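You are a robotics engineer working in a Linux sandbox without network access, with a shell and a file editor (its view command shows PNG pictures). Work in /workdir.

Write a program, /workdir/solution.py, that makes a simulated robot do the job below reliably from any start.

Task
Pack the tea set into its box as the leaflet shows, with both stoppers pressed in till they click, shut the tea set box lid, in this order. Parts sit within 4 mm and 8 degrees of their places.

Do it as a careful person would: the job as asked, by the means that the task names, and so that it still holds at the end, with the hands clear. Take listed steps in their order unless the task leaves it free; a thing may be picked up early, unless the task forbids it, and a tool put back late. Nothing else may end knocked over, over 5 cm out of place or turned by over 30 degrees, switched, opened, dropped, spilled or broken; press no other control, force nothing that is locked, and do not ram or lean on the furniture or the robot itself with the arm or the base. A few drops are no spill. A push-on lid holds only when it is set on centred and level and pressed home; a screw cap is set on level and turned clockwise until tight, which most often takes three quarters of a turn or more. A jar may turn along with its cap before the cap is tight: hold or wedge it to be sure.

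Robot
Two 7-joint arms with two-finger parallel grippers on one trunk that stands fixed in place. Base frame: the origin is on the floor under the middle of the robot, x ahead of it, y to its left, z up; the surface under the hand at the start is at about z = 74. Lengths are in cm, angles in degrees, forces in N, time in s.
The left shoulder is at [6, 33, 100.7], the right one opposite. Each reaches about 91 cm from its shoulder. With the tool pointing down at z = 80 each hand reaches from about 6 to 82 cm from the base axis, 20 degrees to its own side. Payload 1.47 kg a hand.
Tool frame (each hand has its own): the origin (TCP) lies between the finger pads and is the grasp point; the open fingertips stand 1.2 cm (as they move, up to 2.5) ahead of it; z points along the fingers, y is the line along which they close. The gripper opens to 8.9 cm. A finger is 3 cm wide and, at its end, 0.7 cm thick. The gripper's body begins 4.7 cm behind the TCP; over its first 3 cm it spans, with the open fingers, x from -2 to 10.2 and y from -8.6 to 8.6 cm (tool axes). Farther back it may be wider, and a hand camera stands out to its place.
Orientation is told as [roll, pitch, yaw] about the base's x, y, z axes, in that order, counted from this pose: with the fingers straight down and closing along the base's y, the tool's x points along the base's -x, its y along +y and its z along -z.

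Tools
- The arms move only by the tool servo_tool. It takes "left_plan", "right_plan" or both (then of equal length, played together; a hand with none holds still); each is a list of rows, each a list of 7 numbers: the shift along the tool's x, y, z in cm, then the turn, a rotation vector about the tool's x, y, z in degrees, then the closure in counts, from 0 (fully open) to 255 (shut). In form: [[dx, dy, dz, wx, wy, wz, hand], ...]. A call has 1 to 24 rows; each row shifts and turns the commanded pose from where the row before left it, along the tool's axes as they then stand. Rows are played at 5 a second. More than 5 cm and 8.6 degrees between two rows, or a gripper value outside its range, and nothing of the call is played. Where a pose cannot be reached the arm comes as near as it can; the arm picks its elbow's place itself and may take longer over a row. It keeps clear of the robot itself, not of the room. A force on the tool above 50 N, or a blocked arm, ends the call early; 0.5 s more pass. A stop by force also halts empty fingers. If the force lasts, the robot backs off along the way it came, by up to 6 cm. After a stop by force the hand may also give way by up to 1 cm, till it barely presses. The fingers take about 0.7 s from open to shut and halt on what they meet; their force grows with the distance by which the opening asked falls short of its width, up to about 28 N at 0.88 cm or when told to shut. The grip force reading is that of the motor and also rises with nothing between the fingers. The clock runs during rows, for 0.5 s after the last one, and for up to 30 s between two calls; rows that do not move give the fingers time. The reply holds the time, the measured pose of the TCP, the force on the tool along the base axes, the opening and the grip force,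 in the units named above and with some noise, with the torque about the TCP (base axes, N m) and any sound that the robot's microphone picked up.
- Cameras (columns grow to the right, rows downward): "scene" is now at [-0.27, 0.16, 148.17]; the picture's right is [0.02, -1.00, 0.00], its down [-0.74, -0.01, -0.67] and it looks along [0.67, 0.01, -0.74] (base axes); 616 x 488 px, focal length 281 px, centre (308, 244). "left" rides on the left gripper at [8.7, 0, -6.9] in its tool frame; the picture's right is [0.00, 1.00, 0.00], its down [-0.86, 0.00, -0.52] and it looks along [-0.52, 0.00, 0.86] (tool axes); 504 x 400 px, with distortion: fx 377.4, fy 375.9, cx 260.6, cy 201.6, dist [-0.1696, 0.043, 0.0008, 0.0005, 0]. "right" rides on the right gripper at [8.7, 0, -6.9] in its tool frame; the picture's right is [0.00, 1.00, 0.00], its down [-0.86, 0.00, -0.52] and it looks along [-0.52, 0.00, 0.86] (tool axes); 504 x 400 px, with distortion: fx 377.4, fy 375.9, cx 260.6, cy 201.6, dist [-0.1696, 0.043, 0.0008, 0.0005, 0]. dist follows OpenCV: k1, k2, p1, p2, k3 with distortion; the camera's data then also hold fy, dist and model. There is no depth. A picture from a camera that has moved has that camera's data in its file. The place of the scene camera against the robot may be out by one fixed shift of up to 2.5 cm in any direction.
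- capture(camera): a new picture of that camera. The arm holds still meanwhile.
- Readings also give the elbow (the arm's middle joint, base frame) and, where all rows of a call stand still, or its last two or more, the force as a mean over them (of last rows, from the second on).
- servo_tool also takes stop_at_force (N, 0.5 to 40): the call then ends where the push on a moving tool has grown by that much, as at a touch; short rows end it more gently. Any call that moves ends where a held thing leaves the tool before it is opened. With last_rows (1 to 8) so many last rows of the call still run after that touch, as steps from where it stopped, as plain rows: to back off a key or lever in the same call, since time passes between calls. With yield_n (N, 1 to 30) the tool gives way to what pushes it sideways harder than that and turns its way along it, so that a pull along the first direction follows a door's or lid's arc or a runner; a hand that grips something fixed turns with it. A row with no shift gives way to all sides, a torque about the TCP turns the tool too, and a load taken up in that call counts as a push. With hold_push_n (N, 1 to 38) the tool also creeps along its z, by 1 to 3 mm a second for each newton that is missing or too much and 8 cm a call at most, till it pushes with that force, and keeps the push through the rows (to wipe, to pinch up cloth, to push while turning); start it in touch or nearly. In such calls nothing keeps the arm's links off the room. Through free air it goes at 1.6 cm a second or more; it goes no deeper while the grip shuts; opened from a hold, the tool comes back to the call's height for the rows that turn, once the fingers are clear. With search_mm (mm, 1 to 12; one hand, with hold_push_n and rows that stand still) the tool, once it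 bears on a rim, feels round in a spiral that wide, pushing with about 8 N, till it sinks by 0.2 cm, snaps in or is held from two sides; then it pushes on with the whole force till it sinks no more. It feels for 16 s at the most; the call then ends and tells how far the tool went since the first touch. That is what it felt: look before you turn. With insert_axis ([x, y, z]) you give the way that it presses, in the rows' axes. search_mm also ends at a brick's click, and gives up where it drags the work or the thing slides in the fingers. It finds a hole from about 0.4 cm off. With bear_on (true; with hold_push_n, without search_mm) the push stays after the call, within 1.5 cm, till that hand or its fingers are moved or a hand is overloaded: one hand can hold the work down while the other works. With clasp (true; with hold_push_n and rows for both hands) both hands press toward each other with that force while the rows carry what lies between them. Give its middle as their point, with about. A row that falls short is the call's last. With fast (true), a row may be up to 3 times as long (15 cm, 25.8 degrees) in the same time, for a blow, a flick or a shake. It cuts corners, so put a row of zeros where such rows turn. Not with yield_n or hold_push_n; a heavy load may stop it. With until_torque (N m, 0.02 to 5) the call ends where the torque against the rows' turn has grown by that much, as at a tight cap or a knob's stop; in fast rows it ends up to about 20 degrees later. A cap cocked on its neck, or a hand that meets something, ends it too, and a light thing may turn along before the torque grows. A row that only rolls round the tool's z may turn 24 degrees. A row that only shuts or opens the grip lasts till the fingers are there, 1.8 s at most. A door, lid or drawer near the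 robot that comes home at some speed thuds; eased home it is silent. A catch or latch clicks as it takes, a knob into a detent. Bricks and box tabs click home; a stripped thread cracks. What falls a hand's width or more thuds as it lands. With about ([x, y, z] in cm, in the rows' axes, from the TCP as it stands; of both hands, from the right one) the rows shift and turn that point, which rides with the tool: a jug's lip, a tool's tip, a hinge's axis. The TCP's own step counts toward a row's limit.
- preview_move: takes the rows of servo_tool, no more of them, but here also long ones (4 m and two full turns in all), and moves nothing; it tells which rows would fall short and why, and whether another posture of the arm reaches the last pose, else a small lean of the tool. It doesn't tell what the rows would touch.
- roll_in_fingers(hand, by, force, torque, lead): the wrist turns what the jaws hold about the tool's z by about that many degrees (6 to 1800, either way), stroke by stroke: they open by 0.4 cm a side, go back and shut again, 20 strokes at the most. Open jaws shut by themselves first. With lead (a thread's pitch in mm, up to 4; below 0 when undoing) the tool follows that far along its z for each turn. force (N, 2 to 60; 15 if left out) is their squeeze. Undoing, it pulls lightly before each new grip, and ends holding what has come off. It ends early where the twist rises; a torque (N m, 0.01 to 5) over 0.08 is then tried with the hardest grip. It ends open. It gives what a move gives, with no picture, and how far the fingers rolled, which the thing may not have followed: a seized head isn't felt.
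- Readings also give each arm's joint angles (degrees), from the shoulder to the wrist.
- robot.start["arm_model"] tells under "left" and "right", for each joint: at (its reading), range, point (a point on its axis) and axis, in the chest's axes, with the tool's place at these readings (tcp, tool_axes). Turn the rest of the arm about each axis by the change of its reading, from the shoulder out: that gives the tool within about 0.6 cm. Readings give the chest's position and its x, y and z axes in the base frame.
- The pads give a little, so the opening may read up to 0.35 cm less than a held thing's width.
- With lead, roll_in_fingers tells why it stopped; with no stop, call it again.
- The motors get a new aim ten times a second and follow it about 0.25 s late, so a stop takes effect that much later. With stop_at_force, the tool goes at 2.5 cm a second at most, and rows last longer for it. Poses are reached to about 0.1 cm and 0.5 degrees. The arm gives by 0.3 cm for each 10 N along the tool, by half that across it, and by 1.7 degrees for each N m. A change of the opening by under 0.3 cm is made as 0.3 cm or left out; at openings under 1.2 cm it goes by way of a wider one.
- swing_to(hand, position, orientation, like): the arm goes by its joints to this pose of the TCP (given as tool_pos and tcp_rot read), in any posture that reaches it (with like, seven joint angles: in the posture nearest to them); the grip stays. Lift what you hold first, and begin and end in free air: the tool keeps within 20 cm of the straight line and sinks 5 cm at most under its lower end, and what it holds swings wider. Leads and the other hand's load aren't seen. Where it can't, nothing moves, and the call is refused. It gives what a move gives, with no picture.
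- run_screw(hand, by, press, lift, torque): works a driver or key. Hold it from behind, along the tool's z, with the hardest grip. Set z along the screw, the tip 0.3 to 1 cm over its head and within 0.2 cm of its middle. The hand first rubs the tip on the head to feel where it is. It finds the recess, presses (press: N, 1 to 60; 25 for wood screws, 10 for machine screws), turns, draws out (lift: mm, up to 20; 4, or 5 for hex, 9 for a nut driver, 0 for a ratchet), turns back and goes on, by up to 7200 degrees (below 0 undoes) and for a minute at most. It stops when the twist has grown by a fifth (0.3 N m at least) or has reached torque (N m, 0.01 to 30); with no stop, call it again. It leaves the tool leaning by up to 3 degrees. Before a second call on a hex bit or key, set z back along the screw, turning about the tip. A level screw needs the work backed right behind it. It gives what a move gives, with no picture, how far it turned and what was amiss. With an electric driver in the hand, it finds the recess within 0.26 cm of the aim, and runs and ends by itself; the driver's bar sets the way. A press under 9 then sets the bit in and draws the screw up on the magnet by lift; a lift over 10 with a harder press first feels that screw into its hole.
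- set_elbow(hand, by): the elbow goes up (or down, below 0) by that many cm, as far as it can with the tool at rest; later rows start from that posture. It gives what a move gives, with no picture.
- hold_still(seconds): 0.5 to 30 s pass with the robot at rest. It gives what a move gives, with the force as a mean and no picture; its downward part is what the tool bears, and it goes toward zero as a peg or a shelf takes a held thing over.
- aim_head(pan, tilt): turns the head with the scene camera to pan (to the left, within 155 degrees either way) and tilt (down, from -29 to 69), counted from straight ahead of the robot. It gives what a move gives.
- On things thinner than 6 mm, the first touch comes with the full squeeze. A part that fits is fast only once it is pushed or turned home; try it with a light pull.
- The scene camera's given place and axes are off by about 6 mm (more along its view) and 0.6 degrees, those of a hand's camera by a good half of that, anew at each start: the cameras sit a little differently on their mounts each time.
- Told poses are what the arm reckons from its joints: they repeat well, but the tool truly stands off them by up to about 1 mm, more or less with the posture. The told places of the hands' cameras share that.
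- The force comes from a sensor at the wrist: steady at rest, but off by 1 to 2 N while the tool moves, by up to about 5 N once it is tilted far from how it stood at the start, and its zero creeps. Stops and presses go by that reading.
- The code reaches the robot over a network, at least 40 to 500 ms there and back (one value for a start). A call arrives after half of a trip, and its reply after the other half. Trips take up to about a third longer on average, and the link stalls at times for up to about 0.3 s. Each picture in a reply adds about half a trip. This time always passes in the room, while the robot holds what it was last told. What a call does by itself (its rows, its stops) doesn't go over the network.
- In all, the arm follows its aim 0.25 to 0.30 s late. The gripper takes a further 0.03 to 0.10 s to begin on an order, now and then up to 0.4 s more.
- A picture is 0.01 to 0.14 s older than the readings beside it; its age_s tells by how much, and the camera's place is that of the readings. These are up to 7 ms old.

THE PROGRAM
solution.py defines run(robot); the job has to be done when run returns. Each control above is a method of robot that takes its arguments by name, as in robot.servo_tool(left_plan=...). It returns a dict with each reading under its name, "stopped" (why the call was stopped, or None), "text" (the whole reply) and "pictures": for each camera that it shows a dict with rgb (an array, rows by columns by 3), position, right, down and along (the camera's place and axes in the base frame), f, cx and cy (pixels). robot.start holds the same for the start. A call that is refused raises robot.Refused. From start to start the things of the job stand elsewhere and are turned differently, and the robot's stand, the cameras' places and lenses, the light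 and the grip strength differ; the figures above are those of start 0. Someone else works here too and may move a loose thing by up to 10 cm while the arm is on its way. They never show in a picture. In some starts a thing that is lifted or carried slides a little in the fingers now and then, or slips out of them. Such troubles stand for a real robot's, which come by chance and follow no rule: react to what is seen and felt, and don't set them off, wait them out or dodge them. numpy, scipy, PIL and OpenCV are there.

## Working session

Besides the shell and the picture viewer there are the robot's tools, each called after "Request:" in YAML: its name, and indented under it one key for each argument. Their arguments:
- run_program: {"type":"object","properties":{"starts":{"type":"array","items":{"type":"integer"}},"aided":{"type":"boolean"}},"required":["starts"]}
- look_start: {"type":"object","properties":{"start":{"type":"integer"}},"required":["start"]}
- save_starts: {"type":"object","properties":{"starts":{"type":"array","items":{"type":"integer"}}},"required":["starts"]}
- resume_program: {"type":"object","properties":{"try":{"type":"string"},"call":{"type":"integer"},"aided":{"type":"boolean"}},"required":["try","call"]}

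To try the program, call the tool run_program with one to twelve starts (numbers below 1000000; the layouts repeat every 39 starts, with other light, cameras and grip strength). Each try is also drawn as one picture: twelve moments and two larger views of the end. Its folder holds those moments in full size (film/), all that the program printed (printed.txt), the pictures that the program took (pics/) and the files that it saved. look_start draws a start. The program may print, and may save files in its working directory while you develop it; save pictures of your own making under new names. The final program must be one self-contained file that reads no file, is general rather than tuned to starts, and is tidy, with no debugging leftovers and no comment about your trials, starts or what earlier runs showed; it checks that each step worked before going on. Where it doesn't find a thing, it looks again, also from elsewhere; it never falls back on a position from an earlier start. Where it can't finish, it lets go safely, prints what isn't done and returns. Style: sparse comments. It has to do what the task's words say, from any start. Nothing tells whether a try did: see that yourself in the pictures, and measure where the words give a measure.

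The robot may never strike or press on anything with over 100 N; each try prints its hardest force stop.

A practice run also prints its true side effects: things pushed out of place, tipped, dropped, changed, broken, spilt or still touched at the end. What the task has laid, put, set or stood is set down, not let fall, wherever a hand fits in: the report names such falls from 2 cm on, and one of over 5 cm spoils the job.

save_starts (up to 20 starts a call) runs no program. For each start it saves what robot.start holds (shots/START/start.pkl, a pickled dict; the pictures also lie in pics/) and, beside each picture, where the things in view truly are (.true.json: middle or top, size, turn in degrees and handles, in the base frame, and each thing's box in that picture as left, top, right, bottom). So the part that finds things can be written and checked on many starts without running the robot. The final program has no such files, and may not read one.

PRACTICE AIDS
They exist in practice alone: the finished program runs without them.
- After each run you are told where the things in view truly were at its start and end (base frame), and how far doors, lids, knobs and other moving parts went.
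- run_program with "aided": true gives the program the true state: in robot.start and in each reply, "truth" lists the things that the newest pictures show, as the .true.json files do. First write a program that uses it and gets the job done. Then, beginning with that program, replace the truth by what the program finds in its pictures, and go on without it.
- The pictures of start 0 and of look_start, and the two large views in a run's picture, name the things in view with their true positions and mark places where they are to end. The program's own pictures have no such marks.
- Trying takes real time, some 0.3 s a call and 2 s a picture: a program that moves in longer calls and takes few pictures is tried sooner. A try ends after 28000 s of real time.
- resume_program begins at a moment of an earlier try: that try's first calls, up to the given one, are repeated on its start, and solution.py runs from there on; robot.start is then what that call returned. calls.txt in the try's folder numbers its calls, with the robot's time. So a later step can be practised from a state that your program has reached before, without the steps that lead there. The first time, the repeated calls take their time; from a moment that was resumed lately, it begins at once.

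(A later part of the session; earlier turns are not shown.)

Request:
resume_program:
  try: "024_start5"
  call: 231

```text
start 5: the program ran to its end; ended at 356 s after 10 calls; force stops 0; side effects: none; picture: runs/026_start5/film.png
truly, at the start (base frame, cm): tea set box middle [63.7, 9.3, 75.8], turned -91.0 degrees; celadon pot middle [79.8, 41.4, 76.4], turned -126.0 degrees; celadon pot lid middle [43.9, 35.8, 75.4], turned 92.0 degrees; celadon pitcher middle [67.2, -13.9, 76.6], turned 102.0 degrees; celadon strainer middle [74.9, -33.6, 75.2], turned 123.0 degrees; small caddy middle [65.9, 44.6, 76.5], turned 85.0 degrees; small caddy middle [64.2, -24.4, 76.5], turned 19.0 degrees; celadon cup middle [52.2, 32.3, 75.5], turned 93.0 degrees; celadon cup middle [54.4, 44.6, 75.5], turned 101.0 degrees; celadon cup middle [68.7, 35.9, 75.5], turned 51.0 degrees; celadon cup middle [58.9, -14.1, 75.5], turned 85.0 degrees; celadon cup middle [42.0, -28.4, 75.5], turned 12.0 degrees; celadon cup middle [50.5, -21.4, 75.5], turned -152.0 degrees; clay tea pet middle [46.4, 44.2, 75.4], turned -99.0 degrees; clay lid rest middle [59.2, -37.1, 75.3], turned -30.0 degrees; bamboo scoop middle [76.3, -16.6, 74.7], turned 103.0 degrees
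truly, at the end (base frame, cm): tea set box middle [63.7, 9.3, 75.8], turned -91.0 degrees; celadon pot middle [70.0, 11.5, 77.5], turned 94.0 degrees; celadon pot lid middle [43.9, 35.8, 75.4], turned 92.0 degrees; celadon pitcher middle [69.6, 3.1, 77.4], turned -91.0 degrees; celadon strainer middle [74.9, -33.6, 75.2], turned 123.0 degrees; small caddy middle [70.2, 22.8, 77.3], turned 71.0 degrees; small caddy middle [69.5, -4.5, 77.3], turned 78.0 degrees; celadon cup middle [52.2, 32.3, 75.5], turned 93.0 degrees; celadon cup middle [54.4, 44.6, 75.5], turned 101.0 degrees; celadon cup middle [68.7, 35.9, 75.5], turned 51.0 degrees; celadon cup middle [58.9, -14.1, 75.5], turned 85.0 degrees; celadon cup middle [42.0, -28.4, 75.5], turned 12.0 degrees; celadon cup middle [50.5, -21.4, 75.5], turned -152.0 degrees; clay tea pet middle [46.4, 44.2, 75.4], turned -99.0 degrees; clay lid rest middle [59.2, -37.1, 75.3], turned -30.0 degrees; bamboo scoop middle [76.3, -16.6, 74.7], turned 103.0 degrees
start 344.8 [69.85 22.86 82.89] [ -0.1  12.5 178.7] F [ 0.8 -0.2  0.4] 3.95  ["left joints allow a turn about the tool's z of: [210.0, -200.0]"]
{} 345.8 [69.89 22.85 82.88] [  0.   12.5 178.8] F [0.2 0.1 2.6] 3.95  ["left joints allow a turn about the tool's z of: [210.0, -200.0]"]
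{} 346.8 [69.95 22.85 82.9 ] [  0.   12.6 178.8] F [-0.7  0.2  5.3] 3.95  ["left joints allow a turn about the tool's z of: [210.0, -200.0]"]
{} 347.7 [69.98 22.85 82.88] [  0.   12.7 178.8] F [-1.8  0.6  7.6] 3.95  ["left joints allow a turn about the tool's z of: [210.0, -200.0]"]
{} 348.7 [70.02 22.83 82.85] [  0.   12.9 178.8] F [-2.7  1.  10. ] 3.95  ["left joints allow a turn about the tool's z of: [210.0, -200.0]"]
{} 349.6 [70.04 22.84 82.79] [  0.   12.8 178.8] F [-3.8  1.  11.7] 3.95  ["left joints allow a turn about the tool's z of: [210.0, -200.0]", 'heard: snap']
{} 350.6 [70.04 22.85 82.78] [  0.   12.9 178.8] F [-4.8  1.4 14.3] 3.95  ["left joints allow a turn about the tool's z of: [210.0, -200.0]"]
{} 351.6 [70.05 22.86 82.78] [  0.   13.  178.7] F [-6.3  2.2 16.8] 3.95  ["left joints allow a turn about the tool's z of: [210.0, -200.0]"]
{} 353.4 [70.01 22.85 82.78] [  0.   13.  178.7] F [ 0.5 -0.5  0.4] 5.21  ["left joints allow a turn about the tool's z of: [210.0, -200.0]"]
{} 354.8 [70.01 22.85 82.78] [  0.   13.  178.7] F [ 0.4 -0.3  0.5] 5.21  ["left joints allow a turn about the tool's z of: [210.0, -200.0]"]
{} 356.3 [69.86 22.84 85.45] [  0.1  12.5 178.8] F [ 0.6 -0.4  0.6] 5.21  ["left joints allow a turn about the tool's z of: [210.0, -200.0]"]
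```

```bash
cd /workdir; grep -l "left the tool\|slipped" runs/*/trace.txt runs/*/printed.txt 2>/dev/null; grep -h "left the tool\|slipped" runs/*/trace.txt | cut -c1-250 | head; grep "^32[45] " runs/024_start5/trace.txt | cut -c1-220; grep -h "^9[67] " runs/024_start33/trace.txt | cut -c1-200; cat dev/mock.py
```

```text
runs/021_start12/trace.txt
runs/008_start24/printed.txt
runs/021_start12/printed.txt
386 938 l fill>find>lid_held>swing_lid 24 [47.58 -5.61 95.52] [  0.   44.  179.5] F [-1.3 -0.6 -1.3] o 2.75 0.1 J [ 50   6   1 123 -62  37  97] M [ 0.04 -0.19  0.02] stopped in row 23 (left hand): the held thing left the tool; the commanded pose is n
!! swinging the lid was stopped: stopped in row 23 (left hand): the held thing left the tool; the commanded pose is now the measured one; looking again
324 475 r pack>put>align>line 4 [62.41  8.3  81.39] [  0.   35.9 -91.2] F [ 1.4  0.5 -0.1] o 3.0 23.6 J [ 30  45   0  84  49  42 -95] M [-0.07  0.18  0.14] 
325 476 r fill>pack>put>line 5 [62.42  8.34 80.53] [  0.   35.7 -91.2] F [1.5 1.5 2.3] o 3.0 23.9 J [ 30  46   0  84  50  41 -95] M [-0.15  0.21  0.13] 
96 200 l pack>put>align>line 2 [70.53 10.84 83.21] [  0.   13.2 129.6] F [ 0.1  0.  -1.1] o 5.42 18.6 J [ 16  42   2  83   9  44 -39] M [ 0.   -0.01  0.01] 
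97 203 l fill>pack>put>line 13 [70.55 10.81 81.64] [  0.   13.2 129.5] F [ 0.3  0.  -1. ] o 5.42 19.1 J [ 16  43   2  83   9  43 -39] M [0.   0.02 0.01] stopped in row 9 (left hand): the force on the 
# kinematic stand-in for the robot, with perfect sight: runs the job's logic on the 39 layouts
from load import *
import sol_all as S
from data import parts,STARTS,survey
import pickle,sys,time,traceback,collections
from multiprocessing import Pool
cv2.setNumThreads(1)
NAME={'pet':'tea pet','rest':'lid rest'};K={k.name:k for k in KINDS}
class Robot:
    class Refused(Exception): pass
    def __init__(s,n):
        s.start=pickle.load(open(f'/workdir/shots/{n}/start.pkl','rb'));s.r={k:v for k,v in s.start.items() if k!='pictures'};s.calls=s.pics=0;s.n=n
        box,P=parts(n);s.box=frame([*box['centre'][:2],74],box['yaw'])
        s.parts=[[K[NAME.get(k,k)],frame([*t['centre'][:2],74],t['yaw'] if K[NAME.get(k,k)].period else 0)] for k,t in P]
        for k in (Counter(q.kind for q in SEATS)-Counter(q[0] for q in s.parts)).elements():
            free=[c for c in grid(np.arange(36,60,2),np.arange(-44,44,2),[74]) if all(norm(c-q[1][:3,3])>9 for q in s.parts) and (np.abs(apply(inverse(s.box),c))[:2]>[24,17]).any()]
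            s.parts.append([k,frame(min(free,key=lambda c:norm(c-s.box[:3,3])))])
        s.held={};s.log=[]
    def put(s,h,T,q=None):
        a=s.arms[h];s.r=dict(s.r,stopped=None,text='heard: snap');s.calls+=1
        s.r[h+'_tool_pos']=T[:3,3];s.r[h+'_tcp_rot']=Rotation.from_matrix(T[:3,:3]@DOWN).as_euler('xyz',degrees=True);a.reading=s.r
        if q is None:
            q,ok=a.chain.solve(a.state[None]);q=np.degrees(q[0])
            if not ok[0]: s.log.append('unreached %s'%a.state.round())
        s.r[h+'_joint angles']=q
        if h in s.held: s.held[h][0][1]=T@s.held[h][1]
        return s.r
    def swing_to(s,hand,position,orientation,like):
        T=frame(position);T[:3,:3]=Rotation.from_euler('xyz',orientation,degrees=True).as_matrix()@DOWN;return s.put(hand,T,like)
    def servo_tool(s,left_plan=None,right_plan=None,**k):
        h='left' if left_plan else 'right';T=s.arms[h].pose
        for row in left_plan or right_plan: T=T@frame(row[:3],row[3:6])
        o=8.88*(1-row[6]/255);was=s.r[h+'_opening'];s.r=dict(s.r)
        if h in s.held and o>was: s.held.pop(h)
        if h not in s.held and o<was:
            q=min(s.parts,key=lambda q:norm(apply(q[1],(0,0,q[0].contact))-apply(T,(0,0,1.5))))
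            if norm(apply(q[1],(0,0,q[0].contact))-apply(T,(0,0,1.5)))<2.5 and o<q[0].width: s.held[h]=(q,inverse(T)@q[1])
            elif h in s.lid(): o=max(o,s.lid()[h])
        s.r[h+'_opening']=s.held[h][0][0].width if h in s.held else o
        return s.put(h,T)
    def lid(s): return {h:3.2 if abs(apply(inverse(s.box),a.pose[:3,3])[0])<3 else 0.4 for h,a in s.arms.items() if abs(abs(wrap(a.state[3]-yaw_of(s.box)))-90)<3 and not a.load and a.opening<3 and a.state[2]>77}
    def capture(s,camera):
        s.pics+=1;T=s.arms[camera].pose@CAMERA;p=dict(s.start['pictures'][camera],position=T[:3,3],right=T[:3,0],down=T[:3,1],along=T[:3,2]);return dict(pictures={camera:p})
def prepare(p):
    R=p.robot;w=p.world;n=R.n;R.arms={a.side:a for a in p.arms}
    for a in p.arms[::-1]: a.swing(a.posture_at(a.home));a.wide_view=a.look()
    v=View(R.start['pictures']['scene'] if n not in STARTS else [o for o in survey(n)[0] if o[1]=='scene'][0][3]);B,_=find_box(v)
    w.box=R.box;v.pose[:2,3]+=w.box[:2,3]-B[:2,3];w.furnish(v)
    if n not in STARTS and not -50<w.leaflet[1,3]-w.box[1,3]<-32:
        f=S.find_leaflet;S.find_leaflet=lambda *a:frame((w.front+58,w.box[1,3]-43,74),-90);w.furnish(v);S.find_leaflet=f
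    w.R=R;w.bare[:]=True;S.WORLD=w
def note(w,view):
    w.seen+=w.in_view(view,w.cells)
    for k,T in w.R.parts:
        if abs(T[2,3]-74)<.7 and w.in_view(view,T[None,:3,3])[0] and all(norm(q.at-T[:3,3])>2 for q in w.parts): w.parts.append(Part(k,frame([*T[:2,3],74],yaw_of(T)),trust=1))
Packer.prepare=prepare;World.note=note
exec(open('/workdir/dev/stubs.py').read())
def one(n):
    R=Robot(n);t0=time.process_time();S.print=lambda *a:R.log.append('!%d '%R.calls+' '.join(map(str,a)))
    if 'Packer0' not in globals():
        globals()['Packer0']=1
        for nm,tag in(('stage','S'),('take_lid','L')):
            def mk(f,tag):
                def g(p,*a,**k): p.robot.log.append(tag+(':'+a[0].kind.name if tag=='S' else a[0].arm.side[0]+'%d'%a[0].angles[-1]));return f(p,*a,**k)
                return g
            setattr(Packer,nm,mk(getattr(Packer,nm),tag))
    S.print=lambda *a:(R.log.append("!%d "%R.calls+" ".join(map(str,a))),sum(l[0]=="!" for l in R.log)>3 and 1/0)
    try: S.run(R)
    except Exception: R.log.append(traceback.format_exc()[-300:] if "ZeroDiv" not in traceback.format_exc() else "ABORT")
    w=S.WORLD;left=[q.kind.name for q in SEATS if not any(k is q.kind and norm((T-w.seat_pose(q))[:3,3])<1 for k,T in R.parts)]
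    log=[k+('x%d'%c if c>1 else '') for k,c in collections.Counter(R.log).items()]
    return '%d calls %d pics %d cpu %.0f lid %d %s %s'%(n,R.calls,R.pics,time.process_time()-t0,w.angle,'LEFT %s'%left if left else '',' | '.join(log)[:700])
if __name__=='__main__':
    with Pool(2) as pool:
        for r in pool.imap(one,list(map(int,sys.argv[1:])) or range(39)): print(r,flush=True)
```

```bash
cd /workdir/dev; cat > ed1.py <<'E'
from ed import *
# fit about a given origin
sub(C,"""    spread holds three shifts and three turns, along the given axes or those of the pose.
    \"\"\"
    basis = frame(pose[:3, 3])
    basis[:3, :3] = (pose if axes is None else axes)[:3, :3]
""","""    spread holds three shifts and three turns, in the frame of the given axes or that of the pose.
    \"\"\"
    basis = pose if axes is None else axes
""")
sub(B,"""    def posture_at(self, state):""","""    def wrench(self, about):
        \"\"\"The force on the tool, and its torque about a point in N cm.\"\"\"
        force = self.read('wrist_force')
        return np.array([force, 100 * self.read('moment') + np.cross(self.pose[:3, 3] - about, force)])

    def posture_at(self, state):""")
sub(B,"""            if norm(twist(inverse(self.aimed) @ self.pose) * [1, 1, 1, 0.1, 0.1, 0.1]) < 0.05:""","""            if norm(twist(inverse(self.aimed) @ self.pose) * [1, 1, 1, 0.1, 0.1, 0.1]) < 0.13:""")
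cut(G,"    def sight_load(","    def aim(",'''    def sight_load(self, arm, jolted):
        """Measure how the held part sits in the fingers. Gives the picture and the part's pose."""
        view, tool, load = self.look(arm), arm.pose, arm.load
        kind, width = load.kind, float(arm.read('opening'))
        if not arm.holds_load():
            raise Mishap(f'the {kind.name} slipped out of the fingers')
        tip = tip_ahead(width)
        fingers = [cuboid(tool, (-1.55, 1.55), y, (tip - 5, tip + 0.05))
                   for y in ((width / 2, width / 2 + 1.3), (-width / 2 - 1.3, -width / 2))]
        close, pose = view.but(covered=0 * view.covered, solids=fingers), tool @ load.pose
        pads, turn = frame(apply(pose, UP * kind.contact), arm.state[3]), bool(kind.period)
        firm = fit_part(close, kind, pose, (0.08, 0.05, 0.05, 0.3, 1 + 2 * jolted, 2 * turn), (0.3, 0.15, 0.1), True, pads)
        slid = fit_part(close, kind, pose, (0.5, 0.1, 0.5, 1, 5, 4 * turn), (1.0, 0.5, 0.2, 0.1), True, pads)
        pose, agree = slid if slid[1] > firm[1] + 0.15 else firm
        if agree > 0.4:
            load.pose = inverse(tool) @ pose
        return view, Part(kind, tool @ load.pose)

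''')
cut(G,"    def put(","    def release(",'''    def put(self, way, seat):
        """Lower the held part into its seat, feeling past any rim that it meets."""
        arm, world, kind = way.arm, self.world, way.kind
        arm.sounds, nudge = '', np.zeros(3)
        for attempt in range(5):
            self.refit_box(*self.sight_load(arm, attempt > 0))
            target = world.seat_pose(seat)
            if seat.host:
                host = next(part for part in world.parts if part.kind is seat.host)
                target[:2, 3] = apply(host.pose, seat.at)[:2]
            goal = shifted(self.aim(arm, target, way.put[3]), nudge)
            goal[2] = max(goal[2], way.put[2] + way.short - (0.1 if way.short else 1))
            depth = 1.0 if seat.host else FOAM - seat.at[2]
            if stopped := arm.align(shifted(goal, UP * (depth + 0.5 - way.short))):
                raise Mishap(f'lowering the {kind.name} was stopped: {stopped}')
            away = self.feel_down(arm, shifted(goal, UP * (0.5 if kind in STOPPERS else 0.2)), apply(target, UP * depth))
            if away is not None:
                nudge += 0.16 * away
            elif self.press_home(arm, goal):
                part = Part(kind, target, seat=seat)
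                self.release(arm, part)
                return part
            arm.line(shifted(goal, UP * HOVER), 1.0)
        self.give_way(arm, goal, f'the {kind.name} does not go into its place')

    def feel_down(self, arm, goal, mouth):
        """Go down to the goal. If the load bears on a rim on the way, gives the way off that rim."""
        free = arm.wrench(mouth)
        if arm.line(goal, 0.25, stop_at_force=3.5):
            arm.line(shifted(arm.state, -0.25 * UP))
        force, torque = arm.wrench(mouth) - free
        if arm.state[2] < goal[2] + 0.2 and force[2] < 1 + 0.7 * norm(force[:2]):
            return None
        away = force * [1, 1, 0] + np.cross(torque, UP) / np.abs(arm.load.kind.hull[:, 0]).max()
        return away / max(norm(away), 0.3)

    def press_home(self, arm, goal):
        if arm.load.kind not in STOPPERS:
            arm.line(goal, 0.25, stop_at_force=2)
            return True
        for force in (13, 19, 25):
            if 'snap' not in arm.sounds:
                arm.line(shifted(goal, -UP * force / 8), 0.15, stop_at_force=force)
        return 'snap' in arm.sounds

''')
cut(G,"    def sits_well(","    def carry(",'''    def sits_well(self, view, part):
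        """Measure a packed part, and tell whether it is as the leaflet shows."""
        kind, world = part.kind, self.world
        self.refit_box(view)
        view = view.but(solids=view.solids + [cuboid(world.box, (-HALF_X, HALF_X), (-HALF_Y, HALF_Y), (0, FOAM))])
        if len(kind.marks):
            turned, clarity = turn_of(view, kind, part.pose)
            part.pose = turned if clarity > 0.15 else part.pose
        part.pose, agree = fit_part(view, kind, part.pose, (0.3, 0.3, 0.12, 2, 2, 4 * bool(kind.period)),
                                    (0.5, 0.25, 0.12), marks=True)
        off = inverse(world.seat_pose(part.seat)) @ part.pose
        return (agree > 0.4 and norm(off[:3, 3]) < 0.4 and lean_of(off) < (1.5 if kind is SCOOP else 5)
                and abs(wrap(yaw_of(off), kind.period or 1)) < 6)

''')
cut(G,"        part, clicked = self.put(way, seat)","    def stage(",'''        part = self.put(way, seat)
        if not self.sits_well(self.look(way.arm), part) and part.kind not in STOPPERS:
            self.resettings[seat] += 1
            if self.resettings[seat] < 3:
                part.seat, part.trust = None, 1.0
                raise Mishap(f'the {part.kind.name} does not sit well')

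''')
sub(G,"self.head_error, self.origins = np.zeros(3), {}","self.head_error, self.origins, self.resettings = np.zeros(3), {}, Counter()")
sub(G,"""        if not arm.line(state, 0.5, stop_at_force=4):
            arm.grip(TAB_WIDTH - 0.4)
        if abs(arm.read('opening') - TAB_WIDTH) > 0.2:
""","""        if arm.line(state, 0.5, stop_at_force=3):
            move.shy = min(norm((arm.state - state)[:3]) + 0.2, 0.7)
            arm.line(move.state(world.box, world.angle), 0.5, stop_at_force=3)
        if norm((arm.state - state)[:3]) < 0.9:
            arm.grip(TAB_WIDTH - 0.4)
        if abs(arm.read('opening') - TAB_WIDTH) > 0.2:
            self.planner.setbacks.append((arm, state))
""")
sub(G,"""        arm, world = move.arm, self.world
        self.travel(arm, backed_off(move.state""","""        arm, world, move.shy = move.arm, self.world, 0
        self.travel(arm, backed_off(move.state""")
sub(F,"""    tilts: np.ndarray

""","""    tilts: np.ndarray
    shy: float = 0              # by how much the fingers stay back, after they touched the lid

""")
sub(F,"unwound(pinch_states(box, angle, options)[0])","unwound(backed_off(pinch_states(box, angle, options)[0], self.shy))")
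sub(F,"""        for other, state in self.setbacks:
            cost += 3 * (other is arm) * (norm((states - state) * [1, 1, 1, 0.1, 0.15]) < 3.5)
        shape""","""        cost += self.misgivings(arm, states)
        shape""")
sub(F,"""    def grips(self""","""    def misgivings(self, arm, states):
        return 3 * sum(norm((states - state) * [1, 1, 1, 0.1, 0.15]) < 3.5 for other, state in self.setbacks if other is arm)

    def grips(self""")
sub(F,"here = np.where(gap > 0.12, 0.015 * reach - 0.3 * np.minimum(gap, 0.5), np.inf).reshape(costs.shape)",
"here = 0.015 * reach - 0.3 * np.minimum(gap, 0.5) + self.misgivings(arm, states)\n                here = np.where(gap > 0.12, here, np.inf).reshape(costs.shape)")
sub(T,"B[:3, :3].T @ (r[0] - T0)[:3, 3]","twist(inverse(B) @ r[0] @ inverse(T0) @ B)[:3]")
sub(T,"B = k.get('axes');","B = k.get('axes', a[5] if len(a) > 5 else None);")
sub(T,"_meth(Packer, 'check_lid'","_meth(Packer, 'feel_down', lambda s, a, r: (r, round(a[0].state[2] - a[1][2], 2)))\n_meth(Packer, 'check_lid'")
E
./py ed1.py; cat > tsit.py <<'E'
from pics import *
import sys,collections
from replay import Fake
K={k.name:k for k in KINDS}
S=collections.defaultdict(list)
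for d in sorted(glob.glob('/workdir/runs/%s*'%sys.argv[1])):
    r=d.split('/')[-1]
    if not glob.glob(d+'/pics.pkl'): continue
    for i,p in enumerate(pics(r)):
        if p['who'][-3:]==['pack','look','look']:
            pk=Packer.__new__(Packer);w=pk.world=World();w.box=p['box'];w.parts=[Part(K[k],T,seat=None if j is None else SEATS[j]) for k,T,j in p['parts']]
            v=mkview(p);v.solids=box_solids(w.box,108);q=w.parts[-1];ok=pk.sits_well(v,q);off=inverse(w.seat_pose(q.seat))@q.pose
            S[q.kind.name].append((r[4:].replace('start',''),i,ok,norm(off[:3,3]),off[2,3],lean_of(off),wrap(yaw_of(off),q.kind.period or 1e-9)))
for n,L in S.items():
    g=np.array([l[3:] for l in L if l[2]]);print(n.ljust(14),len(g),'mean',g.mean(0),'max',abs(g).max(0),[(l[0],l[1],np.round(l[3:],2).tolist()) for l in L if not l[2]])
E
./py tsit.py 02[124]; cat stubs.py
```

```text
white caddy    6 mean [ 0.09  0.06  0.61 -0.  ] max [0.12 0.09 0.79 0.  ] []
black caddy    6 mean [ 0.11 -0.1   0.77  0.  ] max [0.23 0.22 1.18 0.  ] []
pitcher        6 mean [ 0.12  0.1   0.32 -0.15] max [0.2  0.18 0.54 2.29] []
pot            2 mean [0.07 0.03 0.26 0.53] max [0.08 0.04 0.29 3.22] [('24', 34, [0.13, 0.08, 0.32, -7.82]), ('33', 51, [0.12, -0.01, 1.24, -177.48]), ('5', 40, [0.09, 0.02, 1.4, -172.82]), ('8', 29, [0.19, 0.13, 3.79, 176.0])]
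white stopper  6 mean [0.13 0.05 0.9  0.  ] max [0.19 0.11 1.38 0.  ] []
black stopper  6 mean [ 0.17 -0.11  0.88  0.  ] max [0.25 0.19 1.31 0.  ] []
strainer       6 mean [0.11 0.03 1.56 0.  ] max [0.22 0.07 1.91 0.  ] []
pot lid        5 mean [0.24 0.05 0.87 0.24] max [0.28 0.14 1.36 4.35] [('5', 52, [0.2, 0.02, 2.32, 9.44])]
lid rest       6 mean [ 0.11 -0.03  0.27 -0.  ] max [0.16 0.04 0.42 0.  ] []
scoop          5 mean [0.07 0.01 0.31 0.22] max [0.1  0.07 0.51 1.02] [('5', 60, [0.09, 0.08, 1.92, -0.02])]
tea pet        6 mean [ 0.08 -0.06  0.94 -0.09] max [0.1  0.09 1.52 0.9 ] []
cup            36 mean [0.15 0.1  0.96 0.  ] max [0.29 0.21 2.26 0.  ] []
Packer.check_lid=Packer.inspect=lambda *a:None
Packer.sight_load=lambda p,arm:(p.look(arm),Part(arm.load.kind,arm.pose@arm.load.pose))
Packer.refit_box=lambda *a:True
Packer.sits_well=lambda p,v,part:True
import os
if os.environ.get('DUMP'):
    _route=Planner.route
    def route(pl,arm,goal):
        try: return _route(pl,arm,goal)
        except Mishap:
            pickle.dump((pl,arm,goal),open('/tmp/fail%d.pkl'%arm.robot.n,'wb'));raise KeyError('route')
    Planner.route=route
```

```bash
cd /workdir/dev; cat > tscoop.py <<'E'
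from mock import *
def one(n):
    R=Robot(n);p=Packer(R);p.prepare();w=p.world
    w.parts=[Part(k,T.copy(),trust=1) for k,T in R.parts if k in (SCOOP,PET,CUP)];sc=next(q for q in w.parts if q.kind is SCOOP);pl=p.planner
    def ok(kind,arms): return ''.join(a.side[0]+str(sorted({int(t) for t in TILTS[np.isfinite(pl.grips(a,kind,sc.pose,sc,False)[1]).any(0)]})) for a in arms if np.isfinite(pl.grips(a,kind,sc.pose,sc,False)[1]).any())
    if ok(SCOOP,p.arms): return None
    s='%d at %s yaw %d box-local %s | open: askew %s'%(n,sc.at[:2],wrap(yaw_of(sc.pose),180),apply(inverse(w.box),sc.at)[:2],ok(SCOOP_ASKEW,p.arms))
    for moves,angle,holds in pl.lowerings():
        with pl.supposing(angle,holds): s+='\n     %d %s: plain %s askew %s'%(angle,[a.side for a in holds],ok(SCOOP,p.free_arms()),ok(SCOOP_ASKEW,p.free_arms()))
    return s
if __name__=='__main__':
    with Pool(2) as pool:
        for r in pool.imap(one,range(39)):
            if r: print(r,flush=True)
E
sed -i 's/lambda p,arm:(p.look/lambda p,arm,j:(p.look/' stubs.py; ./py tscoop.py
```

```text
3 at [ 81.9 -28.5] yaw 88 box-local [32.09 14.17] | open: askew r[-12, 12, 24, 36, 48]
     68 []: plain  askew r[-12, 12, 24, 36, 48]
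     20 ['left']: plain  askew r[-12, 12, 24, 36, 48]
     45 ['left']: plain  askew r[-12, 12, 24, 36, 48]
     20 ['right']: plain  askew 
     45 ['right']: plain  askew 
5 at [ 76.3 -16.6] yaw -77 box-local [25.68 13.05] | open: askew r[-12, 36, 48]
     68 []: plain  askew r[-12, 12, 24, 36, 48]
     20 ['left']: plain  askew r[-12, 12, 24, 36, 48]
     45 ['left']: plain  askew r[-12, 12, 24, 36, 48]
     20 ['right']: plain  askew 
     45 ['right']: plain  askew 
14 at [80.  -9.2] yaw 88 box-local [23.2 20. ] | open: askew r[36, 48]
     68 []: plain  askew r[24, 36, 48]
     20 ['left']: plain  askew r[24, 36, 48]
     45 ['left']: plain  askew r[24, 36, 48]
     20 ['right']: plain  askew 
     45 ['right']: plain  askew 
25 at [ 88.2 -11.7] yaw -90 box-local [15.7 28.2] | open: askew 
     68 []: plain  askew 
     20 ['left']: plain  askew 
     45 ['left']: plain  askew 
     20 ['right']: plain  askew 
     45 ['right']: plain  askew 
30 at [ 72.2 -27.9] yaw 77 box-local [25.57 16.39] | open: askew r[-12, 12, 24, 36]
     68 []: plain  askew r[-12, 12, 24, 36]
     20 ['left']: plain  askew r[-12, 12, 24, 36]
     45 ['left']: plain  askew r[-12, 12, 24, 36]
     20 ['right']: plain  askew 
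     45 ['right']: plain  askew 
```

```bash
cd /workdir/dev; cat > ed1.py <<'E'
from ed import *
cut(A,"# A scoop that lies across the reach","WHITE_CADDY, BLACK_CADDY =","")
sub(A,"    leeway: float = 1.2         # by how much the fingers open wider than it is\n","")
sub(A,"self.width + self.leeway","self.width + 1.2")
cut(F,"def grips_of(part)","class Planner","")
sub(F,"""    arm: Arm
    kind: Kind
    take""","""    arm: Arm
    take""")
cut(F,"    def grips(self","        options = grid(list","""    def grips(self, arm, part, pose, may_drop):
        \"\"\"For each heading and tilt: the tool state, its cost, and how far it has to stay above.\"\"\"
        kind = part.kind
""")
cut(F,"    def way(self","    @contextmanager",'''    def way(self, part, target, arms):
        """The best way to bring the part to the target pose in one grip, or None."""
        kind, ways = part.kind, []
        askew = np.array(kind.askew)
        mismatch = np.where(wrap(askew[:, None] - askew, kind.period or 15) == 0, 0, np.inf)
        for arm in arms:
            takes, taking, shy = self.grips(arm, part, part.pose, not self.world.on_table(part.at))
            if np.isfinite(taking).any():
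                puts, putting, short = self.grips(arm, part, target, kind not in STOPPERS)
                away = np.abs(takes - arm.state)
                taking += 0.002 * away[..., 3] + 0.3 * (away[..., 3:].max(-1) > 8) + 0.4 * (norm(arm.state - arm.home) < 5)
                cost = taking[:, None] + putting + mismatch[..., None] + 0.003 * np.abs(takes[:, None, :, 3] - puts[..., 3])
                a, b, t = np.unravel_index(cost.argmin(), cost.shape)
                if np.isfinite(cost[a, b, t]):
                    take, put = shifted(takes[a, t], UP * shy[a, t]), shifted(puts[b, t], UP * shy[a, t])
                    ways.append(Way(cost[a, b, t], arm, take, put, max(short[b, t] - shy[a, t], 0)))
        return min(ways, key=lambda way: way.cost, default=None)

    def taking_cost(self, part, arms):
        return min(self.grips(arm, part, part.pose, False)[1].min() for arm in arms)

    def staging(self, part, arms, seat):
        """A place on the table to which these arms can bring the part, and from which it can be packed."""
        world = self.world
        takers = [arm for arm in arms if self.taking_cost(part, [arm]) < np.inf]
        for spot, turn in itertools.product(world.free_spots(part) if takers else (), range(0, part.kind.period or 1, 45)):
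            target = frame(spot, yaw_of(world.box) + turn)
            if all(norm(state[:2] - spot[:2]) > 4 for _, state in self.setbacks) and self.way(part, target, takers):
                with self.supposing(LID_OPEN, {}), moved(part, target):
                    if self.way(part, world.seat_pose(seat), self.arms):
                        return target
        return None

    def shove(self, part, arms):
        """For a scoop that lies across the reach: an arm and the states in which its shut fingers swing it round."""
        best, least = None, np.inf
        for end, side, arm in itertools.product((1, -1), (1, -1), arms if part.kind is SCOOP else ()):
            poses = np.array([part.pose @ frame((-5 * end, 0, 0), -end * side * a) @ frame((5 * end, 0, 0))
                              for a in np.linspace(0, 60, 8)])
            body = apply(poses, grid(np.linspace(-4.5, 4.5, 5), [0], [2.5]))
            cost = -np.minimum(self.world.gaps(body, np.full(5, 1.0), TRUNK, part).min(), 1.5)
            with moved(part, poses[-1]):
                cost += self.taking_cost(part, [arm]) if cost < -0.3 else np.inf
            first = apply(part.pose, [(4 * end, 4 * side, z) for z in (HOVER + 0.4, 2, 0.4)])
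            corners = np.r_[first, apply(poses, [(4 * end, 2.3 * side, 0.4)])[:, 0]]
            for swivel, tilt in grid(range(-30, 31, 15), TILTS[2:6]) if cost < least else ():
                state = np.array([*part.at, bearing(part.at - arm.chain.shoulder) + swivel, tilt])
                states = shifted(np.tile(state, (len(corners), 1)), corners - apply(tool_frame(state), (-1.5, 0, tip_ahead(0))))
                total = cost + 0.01 * (abs(swivel) + abs(tilt - 40)) + self.misgivings(arm, states[2])
                if total < least and self.room(arm, states, 0, ignore=part).min() > 0.1:
                    best, least = (arm, states), total
        return best

''')
sub(F,"class Planner:",'''@contextmanager
def moved(part, pose):
    was, part.pose = part.pose, pose
    try:
        yield
    finally:
        part.pose = was


class Planner:''')
sub(C,"    def moved(x):","    def shift(x):");
for _ in range(8):
    try: sub(C,"moved(","shift(")
    except AssertionError: break
sub(E,"""    def free_spots(self, kind, part):
        \"\"\"Places on the table with room for this kind,""","""    def free_spots(self, part):
        \"\"\"Places on the table with room for the part,""")
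sub(E,"np.abs(kind.hull[:, 0]).max()","part.kind.extent")
sub(A,"        self.gape =","        self.extent = np.abs(self.hull[:, 0]).max()\n        self.gape =")
sub(G,"np.abs(arm.load.kind.hull[:, 0]).max()","arm.load.kind.extent")
sub(G,"def reach_for(self, part, target, arms, kind):","def reach_for(self, part, target):")
sub(G,"self.planner.way(part, target(), arms, kind)","self.planner.way(part, target, self.free_arms())")
sub(G,"way.kind.gape)","part.kind.gape)")
sub(G,"arm, kind, world = way.arm, way.kind, self.world","arm, kind, world = way.arm, part.kind, self.world")
sub(G,"kind.width + (0.5 if kind is part.kind else 4):","kind.width + 0.5:")
sub(G,"arm, world, kind = way.arm, self.world, way.kind","arm, world, kind = way.arm, self.world, seat.kind")
sub(G,"self.reach_for(part, lambda: self.world.seat_pose(seat), self.free_arms(), part.kind)","self.reach_for(part, self.world.seat_pose(seat))")
cut(G,"        staging = self.planner.staging(","        self.take(part, way)",'''        target = self.planner.staging(part, self.free_arms(), seat)
        if target is None:
            return self.shove(part)
        way = self.reach_for(part, target)
''')
sub(G,"    def set_down(",'''    def shove(self, part):
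        plan = self.planner.shove(part, self.free_arms())
        if plan is None:
            return False
        arm, states = plan
        self.travel(arm, shifted(states[0], UP * 0), OPEN / 2)
        was = part.at
        self.inspect(self.look(arm), part)
        if norm(part.at - was) < 0.6:
            arm.grip(0)
            if arm.follow(tool_frame(np.vstack([between(a, b, 0.5, 4) for a, b in itertools.pairwise(states)])), stop_at_force=5):
                self.planner.setbacks.append((arm, states[2]))
            arm.line(shifted(arm.state, UP * HOVER))
            self.world.forget(part, 14)
        return True

    def set_down(''')
sub(G,"shifted(states[0], UP * 0), OPEN / 2)","states[0], 0)")
sub(G,"            arm.grip(0)\n","")
sub(G,"        opening = opening or arm.opening\n","        opening = arm.opening if opening is None else opening\n")
sub(G,"""                if costs[wanted] < np.inf and planner.staging(wanted, self.free_arms(), self.seat_for(wanted)):
""","""                if (planner.staging(wanted, self.free_arms(), self.seat_for(wanted)) is not None
                        or planner.shove(wanted, self.free_arms())):
""")
sub(G,"tries[seat] < 5","tries[seat] < 8")
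sub(G,"""        ways = {part: way""","""        parts = [part for part in parts if not self.world.on_table(part.at)] or parts
        ways = {part: way""")
E
./py ed1.py; cat >> stubs.py <<'E'
Packer.feel_down=lambda p,arm,goal,m:arm.line(goal)
Packer.press_home=lambda p,arm,goal:arm.line(goal) or True
_shove=Packer.shove
def shove(p,part):
    plan=p.planner.shove(part,p.free_arms())
    if plan:
        tip=apply(tool_frame(plan[1][[2,-1]]),[(-1.5,0,tip_ahead(0))])[:,0];l=apply(inverse(part.pose),tip[0]);e,s=np.sign(l[:2]);q=next(q for q in p.robot.parts if q[0] is SCOOP)
        p.robot.log.append('shove %s %s %s'%(plan[1][2].round(),l.round(),plan[0].side));r=_shove(p,part);p.robot.held.clear()
        q[1]=part.pose@frame((-5*e,0,0),-e*s*60)@frame((5*e,0,0));return r
    return False
Packer.shove=shove
E
./py mock.py 3 5 14 25 30 2
```

```text
3 calls 159 pics 39 cpu 36 lid 108 LEFT ['scoop', 'tea pet', 'cup', 'cup', 'cup', 'cup', 'cup', 'cup'] S:pitcher | S:scoopx4 | !159 the scoop cannot be reached; trying againx4 | ABORT
5 calls 273 pics 61 cpu 31 lid 0  S:scoop | shove [ 81. -20.  77.  13.  24.] [-4. -4.  0.] right | Ll0
14 calls 165 pics 41 cpu 38 lid 108 LEFT ['scoop', 'tea pet', 'cup', 'cup', 'cup', 'cup', 'cup', 'cup'] S:potx2 | Lr20 | S:scoopx5 | !165 the scoop cannot be reached; trying againx4 | ABORT
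25 calls 146 pics 36 cpu 25 lid 108 LEFT ['scoop', 'tea pet', 'cup', 'cup', 'cup', 'cup', 'cup', 'cup'] S:scoopx4 | !146 the scoop cannot be reached; trying againx4 | ABORT
30 calls 139 pics 35 cpu 29 lid 108 LEFT ['scoop', 'tea pet', 'cup', 'cup', 'cup', 'cup', 'cup', 'cup'] S:scoopx4 | !139 the scoop cannot be reached; trying againx4 | ABORT
2 calls 262 pics 60 cpu 30 lid 0  Lr0
```

```bash
cd /workdir/dev; cat > tscoop.py <<'E'
from mock import *
def one(n):
    R=Robot(n);p=Packer(R);p.prepare();w=p.world
    w.parts=[Part(k,T.copy(),trust=1) for k,T in R.parts if k in (SCOOP,PET,CUP)];part=next(q for q in w.parts if q.kind is SCOOP);pl=p.planner
    s='%d at %s leaflet %s front %s box %s %d\n'%(n,part.at,w.leaflet[:2,3],w.front,w.box[:2,3],yaw_of(w.box))+str([q.at[:2].round().tolist() for q in w.parts if norm(q.at-part.at)<16])
    if n==25: w.angle=20
    arm=p.arms[1]
    for end,side in itertools.product((1,-1),(1,-1)):
        poses = np.array([part.pose @ frame((-5 * end, 0, 0), -end * side * a) @ frame((5 * end, 0, 0)) for a in np.linspace(0, 70, 8)])
        body = apply(poses, grid(np.linspace(-4.5, 4.5, 5), [0], [2.5]))
        g=w.gaps(body, np.full(5, 1.0), TRUNK, part);c=[]
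        for T in poses:
            with moved(part,T): c.append(pl.taking_cost(part,[arm]))
        first = apply(part.pose, [(4 * end, 4 * side, z) for z in (HOVER + 0.4, 2, 0.4)])
        corners = np.r_[first, apply(poses, [(4 * end, 2.3 * side, 0.4)])[:, 0]];rr=[]
        for swivel, tilt in grid(range(-30, 31, 15), TILTS[2:6]):
            state = np.array([*part.at, bearing(part.at - arm.chain.shoulder) + swivel, tilt])
            states = shifted(np.tile(state, (len(corners), 1)), corners - apply(tool_frame(state), (-1.5, 0, tip_ahead(0))))
            states = shifted(np.tile(state, (len(corners), 1)), corners - apply(tool_frame(state), (-1.5, 0, tip_ahead(0))))
            r=pl.room(arm, states, 0, ignore=part);rr.append(int(np.r_[r>0.1,0].argmin()))
        s+='\n  %d %d end at %s gap %s take %s n_ok %s'%(end,side,poses[-1][:2,3],g.round(1),np.round(c,1),rr)
    return s
if __name__=='__main__':
    with Pool(2) as pool:
        for r in pool.imap(one,[3,14,25,30]):
            if r: print(r,flush=True)
E
./py tscoop.py
```

```text
3 at [ 81.9 -28.5  74. ] leaflet [101.  -39.5] front 43.0 box [70.   4.5] -94
[[73.0, -29.0], [82.0, -28.0]]
  1 1 end at [ 77.32 -25.05] gap [ 1.5  1.5  1.5  0.9 -0.8 -1.  -1.  -0.6] take [ inf  inf -0.7 -0.8 -1.  -1.2 -1.3 -1.4] n_ok [8, 8, 2, 0, 8, 4, 0, 0, 8, 3, 0, 0, 8, 7, 2, 0, 0, 8, 6, 0]
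  1 -1 end at [ 86.71 -25.38] gap [ 1.5  1.5  1.5  1.5  1.5  1.2  0.3 -0.4] take [ inf  inf  inf  inf  inf -0.3 -0.4 -0.5] n_ok [8, 10, 0, 0, 8, 0, 0, 0, 8, 0, 0, 0, 8, 2, 0, 0, 7, 10, 1, 0]
  -1 1 end at [ 77.09 -31.62] gap [ 1.5  1.5  1.5  1.5  0.8 -0.9 -1.  -1. ] take [ inf  inf  inf  0.1  inf  inf -0.6 -1. ] n_ok [0, 9, 7, 0, 9, 8, 3, 0, 9, 3, 0, 0, 9, 5, 0, 0, 0, 9, 2, 0]
  -1 -1 end at [ 86.48 -31.95] gap [ 1.5  1.5  1.5  1.5  1.5  1.   0.3 -0.2] take [ inf  inf  inf -0.3 -0.4 -0.5 -0.7 -0.7] n_ok [7, 10, 1, 0, 8, 10, 0, 0, 8, 0, 0, 0, 8, 0, 0, 0, 7, 10, 0, 0]
14 at [80.  -9.2 74. ] leaflet [ 98.5 -25. ] front 38.0 box [60. 14.] -90
[[80.0, -9.0]]
  1 1 end at [75.42 -5.75] gap [1.5 1.5 1.5 1.5 1.5 1.5 1.4 0.5] take [ inf  0.1 -0.2 -0.2  inf  inf  inf  inf] n_ok [0, 9, 5, 0, 11, 5, 0, 0, 10, 3, 0, 0, 9, 7, 3, 0, 0, 11, 6, 0]
  1 -1 end at [84.81 -6.08] gap [ 1.5  1.5  1.5  1.5  1.5  0.5 -0.4 -1. ] take [inf inf inf inf inf inf inf inf] n_ok [7, 8, 0, 0, 8, 0, 0, 0, 8, 0, 0, 0, 8, 2, 0, 0, 7, 9, 1, 0]
  -1 1 end at [ 75.19 -12.32] gap [1.5 1.5 0.6 0.6 1.5 1.5 1.5 1.5] take [inf inf inf inf inf inf inf inf] n_ok [0, 0, 0, 0, 0, 0, 0, 0, 0, 0, 0, 0, 0, 0, 0, 0, 0, 0, 0, 0]
  -1 -1 end at [ 84.58 -12.65] gap [ 1.5  1.5  1.5  1.5  1.3  0.4 -0.4 -0.9] take [ inf  0.2  0.1 -0.3 -0.5 -0.6 -0.7 -0.7] n_ok [0, 0, 0, 0, 0, 0, 0, 0, 0, 0, 0, 0, 0, 0, 0, 0, 0, 0, 0, 0]
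25 at [ 88.2 -11.7  74. ] leaflet [ 96.5 -41. ] front 38.0 box [60.  4.] -90
[[81.0, -18.0], [88.0, -12.0]]
  1 1 end at [ 92.9  -14.99] gap [1.4 1.4 1.4 1.4 1.3 1.3 1.2 1.1] take [inf inf inf inf inf inf inf inf] n_ok [0, 1, 0, 0, 0, 1, 0, 0, 0, 1, 0, 0, 0, 2, 0, 0, 0, 3, 2, 0]
  1 -1 end at [ 83.5  -14.99] gap [ 1.4  1.4  1.4  1.4  1.4  1.3  1.1 -0. ] take [inf inf inf inf inf inf inf inf] n_ok [0, 0, 0, 0, 0, 0, 0, 0, 0, 0, 0, 0, 0, 0, 0, 0, 0, 0, 0, 0]
  -1 1 end at [92.9  -8.41] gap [1.4 1.5 1.5 1.5 1.5 1.5 1.5 1.5] take [inf inf inf inf inf inf inf inf] n_ok [0, 1, 0, 0, 3, 1, 0, 0, 3, 2, 0, 0, 3, 2, 2, 0, 0, 2, 2, 0]
  -1 -1 end at [83.5  -8.41] gap [1.4 1.5 1.1 0.3 0.4 1.3 1.5 1.5] take [ inf  inf  inf  inf -0.3 -0.5  inf -0.2] n_ok [0, 0, 0, 0, 0, 0, 0, 0, 0, 0, 1, 0, 0, 0, 0, 1, 0, 0, 0, 0]
30 at [ 72.2 -27.9  74. ] leaflet [ 85.6 -42. ] front 33.6 box [58.1 -1. ] -95
[[72.0, -28.0]]
  1 1 end at [ 76.04 -32.16] gap [ 1.5  0.6 -0.7 -1.  -1.  -1.  -1.  -1. ] take [inf inf inf inf inf inf inf inf] n_ok [0, 0, 0, 0, 0, 0, 0, 0, 0, 0, 0, 0, 0, 0, 0, 0, 0, 0, 0, 0]
  1 -1 end at [ 66.88 -30.05] gap [1.5 1.5 1.5 1.5 1.5 1.5 1.5 1.5] take [ inf -0.8 -1.4 -1.4 -1.9 -1.9 -2.  -2. ] n_ok [0, 0, 0, 0, 0, 0, 0, 0, 0, 0, 0, 0, 0, 0, 0, 0, 0, 0, 0, 0]
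  -1 1 end at [ 77.52 -25.75] gap [ 1.5  1.5  0.8 -0.6 -1.  -1.  -1.  -1. ] take [inf inf inf inf inf inf inf inf] n_ok [6, 1, 0, 0, 1, 0, 0, 0, 1, 0, 0, 0, 6, 0, 0, 0, 6, 7, 0, 0]
  -1 -1 end at [ 68.36 -23.64] gap [1.5 1.5 1.5 1.5 1.5 1.5 1.5 1.5] take [ inf -1.6 -1.7 -1.5 -1.  -0.1  0.9  inf] n_ok [1, 1, 0, 0, 1, 0, 0, 0, 1, 0, 0, 0, 1, 1, 0, 0, 1, 1, 0, 0]
```

```bash
cd /workdir/dev; cat > treach.py <<'E'
from mock import *
R=Robot(25);c=Chain(R.start,'right');print(np.degrees(c.range).round().tolist())
for tilt in range(24,76,4):
    out=[]
    for d in np.arange(70,95,0.5):
        corner=np.array([6+d*cos(15),-33+d*sin(15),74.45]);st=np.array([0,0,0,15,tilt]);st=shifted(st,corner-apply(tool_frame(st),(-1.5,0,tip_ahead(0))))
        q,ok=c.solve(st[None]);err=norm(c.forward(q)[0][0]-st[:3])
        if err<0.15: out.append((d,ok[0],np.degrees(q[0]).round()))
    g=[o for o in out if o[1]]
    print(tilt,g and (g[0][0],g[-1][0],g[-1][2]),'| any',out and (out[-1][0],out[-1][2]))
E
./py treach.py
```

```text
[[-175.0, 175.0], [-116.0, 118.0], [-175.0, 175.0], [-3.0, 181.0], [-175.0, 175.0], [-95.0, 178.0], [-175.0, 175.0]]
24 (np.float64(70.0), np.float64(81.0), array([15., 76.,  0., 36.,  0., 44., -0.])) | any (np.float64(81.5), array([15., 83.,  0., 23.,  0., 50., -0.]))
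28 (np.float64(71.0), np.float64(82.0), array([15., 75.,  0., 41.,  0., 36., -0.])) | any (np.float64(82.5), array([15., 78.,  0., 35.,  0., 39., -0.]))
32 (np.float64(76.0), np.float64(83.5), array([15., 77.,  0., 39.,  0., 32., -0.])) | any (np.float64(84.0), array([15., 82.,  0., 30.,  0., 36., -0.]))
36 (np.float64(80.0), np.float64(84.5), array([15., 77.,  0., 41.,  0., 26., -0.])) | any (np.float64(85.0), array([15., 81.,  0., 34.,  0., 29., -0.]))
40 (np.float64(83.0), np.float64(85.5), array([15., 78.,  0., 41.,  0., 20., -0.])) | any (np.float64(86.0), array([15., 82.,  0., 35.,  0., 23., -0.]))
44 (np.float64(86.0), np.float64(86.5), array([15., 80.,  0., 40.,  0., 16., -0.])) | any (np.float64(87.0), array([15., 84.,  0., 32.,  0., 19., -0.]))
48 (np.float64(87.5), np.float64(87.5), array([15., 84.,  0., 36.,  0., 12., -0.])) | any (np.float64(88.0), array([15., 91.,  0., 24.,  0., 18., -0.]))
52 [] | any (np.float64(88.5), array([15., 93.,  0., 23.,  0., 12., -0.]))
56 [] | any (np.float64(88.5), array([15., 89.,  0., 34.,  0.,  2., -0.]))
60 [] | any (np.float64(89.0), array([15., 96.,  0., 23.,  0.,  1., -0.]))
64 [] | any (np.float64(88.5), array([ 15.,  91.,   0.,  35.,  -0., -10.,   0.]))
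68 [] | any (np.float64(88.5), array([ 15.,  96.,   0.,  29.,  -0., -13.,   0.]))
72 [] | any (np.float64(88.0), array([ 15.,  97.,   0.,  30.,  -0., -19.,   0.]))
```

```bash
cd /workdir/dev; cat > ed1.py <<'E'
from ed import *
cut(F,"    def shove(self","    @contextmanager",'''    def towing(self, part, arms):
        """For a scoop that lies across the reach: an arm, and the states in which its fingertips tow one end round."""
        options = []
        for end, sense, arm in itertools.product((1, -1), (1, -1), arms if part.kind is SCOOP else ()):
            poses = np.array([part.pose @ frame((-5 * end, 0, 0), sense * a) @ frame((5 * end, 0, 0)) for a in range(0, 56, 5)])
            gaps = self.world.gaps(apply(poses, grid(np.linspace(-4.5, 4.5, 5), [0], [2.5])), np.full(5, 1.2), TRUNK, part)
            poses, costs = poses[np.minimum.accumulate(gaps) > 0], []
            for pose in poses:
                with moved(part, pose):
                    costs.append(min(self.taking_cost(part, [arm]), 5))
            for last in range(2, len(poses)):
                if costs[last] < 5 and (states := self.towing_states(part, arm, poses[:last + 1], 4 * end)) is not None:
                    cost = np.mean(costs[last - 1:last + 2]) + 0.1 * last + self.misgivings(arm, states[1])
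                    options.append((cost, arm, states))
        return min(options, key=lambda option: option[0])[1:] if options else None

    def towing_states(self, part, arm, poses, along):
        """States that lower a corner of the shut fingers into the scoop's trough and follow it, or None."""
        tilts = np.arange(14, 49, 2)
        corners = np.r_[apply(poses[0], [(along, 0, HOVER)]), apply(poses, [(along, 0, 0.4)])[:, 0]]
        for swivel in (0, 20, -20, 40, -40):
            states = np.c_[np.zeros((len(tilts), 3)), 0 * tilts + bearing(part.at - arm.chain.shoulder) + swivel, tilts]
            R = tool_frame(states)
            centring = np.clip(1.1 / np.tan(np.radians(2 * tilts)), 0, 0.8)[:, None] * np.cross(UP, R[:, :3, 1])
            states = np.array([shifted(states, corner - centring - apply(R, [(-1.5, 0, tip_ahead(0))])[:, 0]) for corner in corners])
            free = self.room(arm, states.reshape(-1, 5), 0, ignore=part).reshape(len(corners), -1) > 0.1
            choice = np.where(free, np.abs(tilts - 34), np.inf).argmin(1)
            if free.any(1).all() and np.abs(np.diff(tilts[choice])).max() < 7:
                return states[np.arange(len(corners)), choice]
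        return None

''')
cut(G,"    def shove(self","    def set_down(",'''    def tow(self, part):
        """Turn a scoop that cannot be gripped as it lies."""
        for looks in range(2):
            plan = self.planner.towing(part, self.free_arms())
            if plan is None:
                return False
            arm, states = plan
            if not looks or norm((arm.state - states[0]) * [1, 1, 1, 0.2, 0.2]) > 1:
                self.travel(arm, states[0], 0)
            if not looks:
                self.inspect(self.look(arm), part)
        touched = arm.line(states[1], 0.4, stop_at_force=2)
        lift = arm.state[2] + 0.1 - states[1, 2] if touched else 0
        if lift > 1.0 or arm.follow(tool_frame(shifted(states[1:], UP * lift)), stop_at_force=6):
            self.planner.setbacks.append((arm, states[1]))
        arm.line(shifted(arm.state, UP * 3))
        self.world.forget(part, 14)
        return True

''')
sub(G,"self.shove(part)","self.tow(part)")
sub(G,"planner.shove(","planner.towing(")
cut('dev/stubs.py',"_shove=",None,'''_tow=Packer.tow
def tow(p,part):
    plan=p.planner.towing(part,p.free_arms())
    if plan:
        tip=apply(tool_frame(plan[1][[1,-1]]),[(-1.5,0,tip_ahead(0))])[:,0];l=apply(inverse(part.pose),tip);e=np.sign(l[0,0]);s=np.sign(l[1,1]-l[0,1])*e;q=next(q for q in p.robot.parts if q[0] is SCOOP)
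        a=s*5*(len(plan[1])-2);p.robot.log.append('tow %s..%s %s %s %d'%(plan[1][1].round(),plan[1][-1].round(),l.round(1).tolist(),plan[0].side,a));r=_tow(p,part);p.robot.held.clear()
        q[1]=part.pose@frame((-5*e,0,0),a)@frame((5*e,0,0));return r
    return False
Packer.tow=tow
''')
E
./py ed1.py; ./py mock.py 3 5 14 25 30
```

```text
3 calls 293 pics 67 cpu 31 lid 0  S:pitcher | S:scoop | tow [ 81. -33.  77.   3.  30.]..[ 78. -32.  77.   3.  28.] [[4.1, -0.6, 0.4], [3.5, -3.8, 0.4]] right -20 | Ll68 | Lr0
5 calls 272 pics 61 cpu 35 lid 0  S:scoop | tow [ 75. -13.  77.  -7.  34.]..[ 73. -13.  77.  -7.  34.] [[4.2, 0.4, 0.4], [3.8, 2.7, 0.4]] right 15 | Ll0
14 calls 301 pics 70 cpu 40 lid 0  S:potx2 | Lr20 | S:scoopx3 | tow [ 79. -13.  77.  18.  32.]..[ 76. -13.  77.  18.  28.] [[4.2, -0.5, 0.4], [3.7, -3.8, 0.4]] right -20 | Ll0
25 calls 316 pics 67 cpu 36 lid 0  S:scoopx4 | Ll20x2 | tow [ 88. -16.  77.  -5.  34.]..[ 82. -14.  77.  -5.  18.] [[-4.0, 0.4, 0.4], [-1.8, 6.6, 0.4]] right -40 | Ll0 | unreached [46.  4. 79.  0. 32.]x2
30 calls 265 pics 62 cpu 37 lid 0  S:scoop | tow [ 71. -32.  77.   4.  22.]..[ 69. -31.  77.   4.  22.] [[-4.2, 0.8, 0.4], [-3.9, 3.1, 0.4]] right -15 | unreached [ 69. -31.  77.   4.  22.] | Lr0 | unreached [44.  0. 79. -5. 40.]x2
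```

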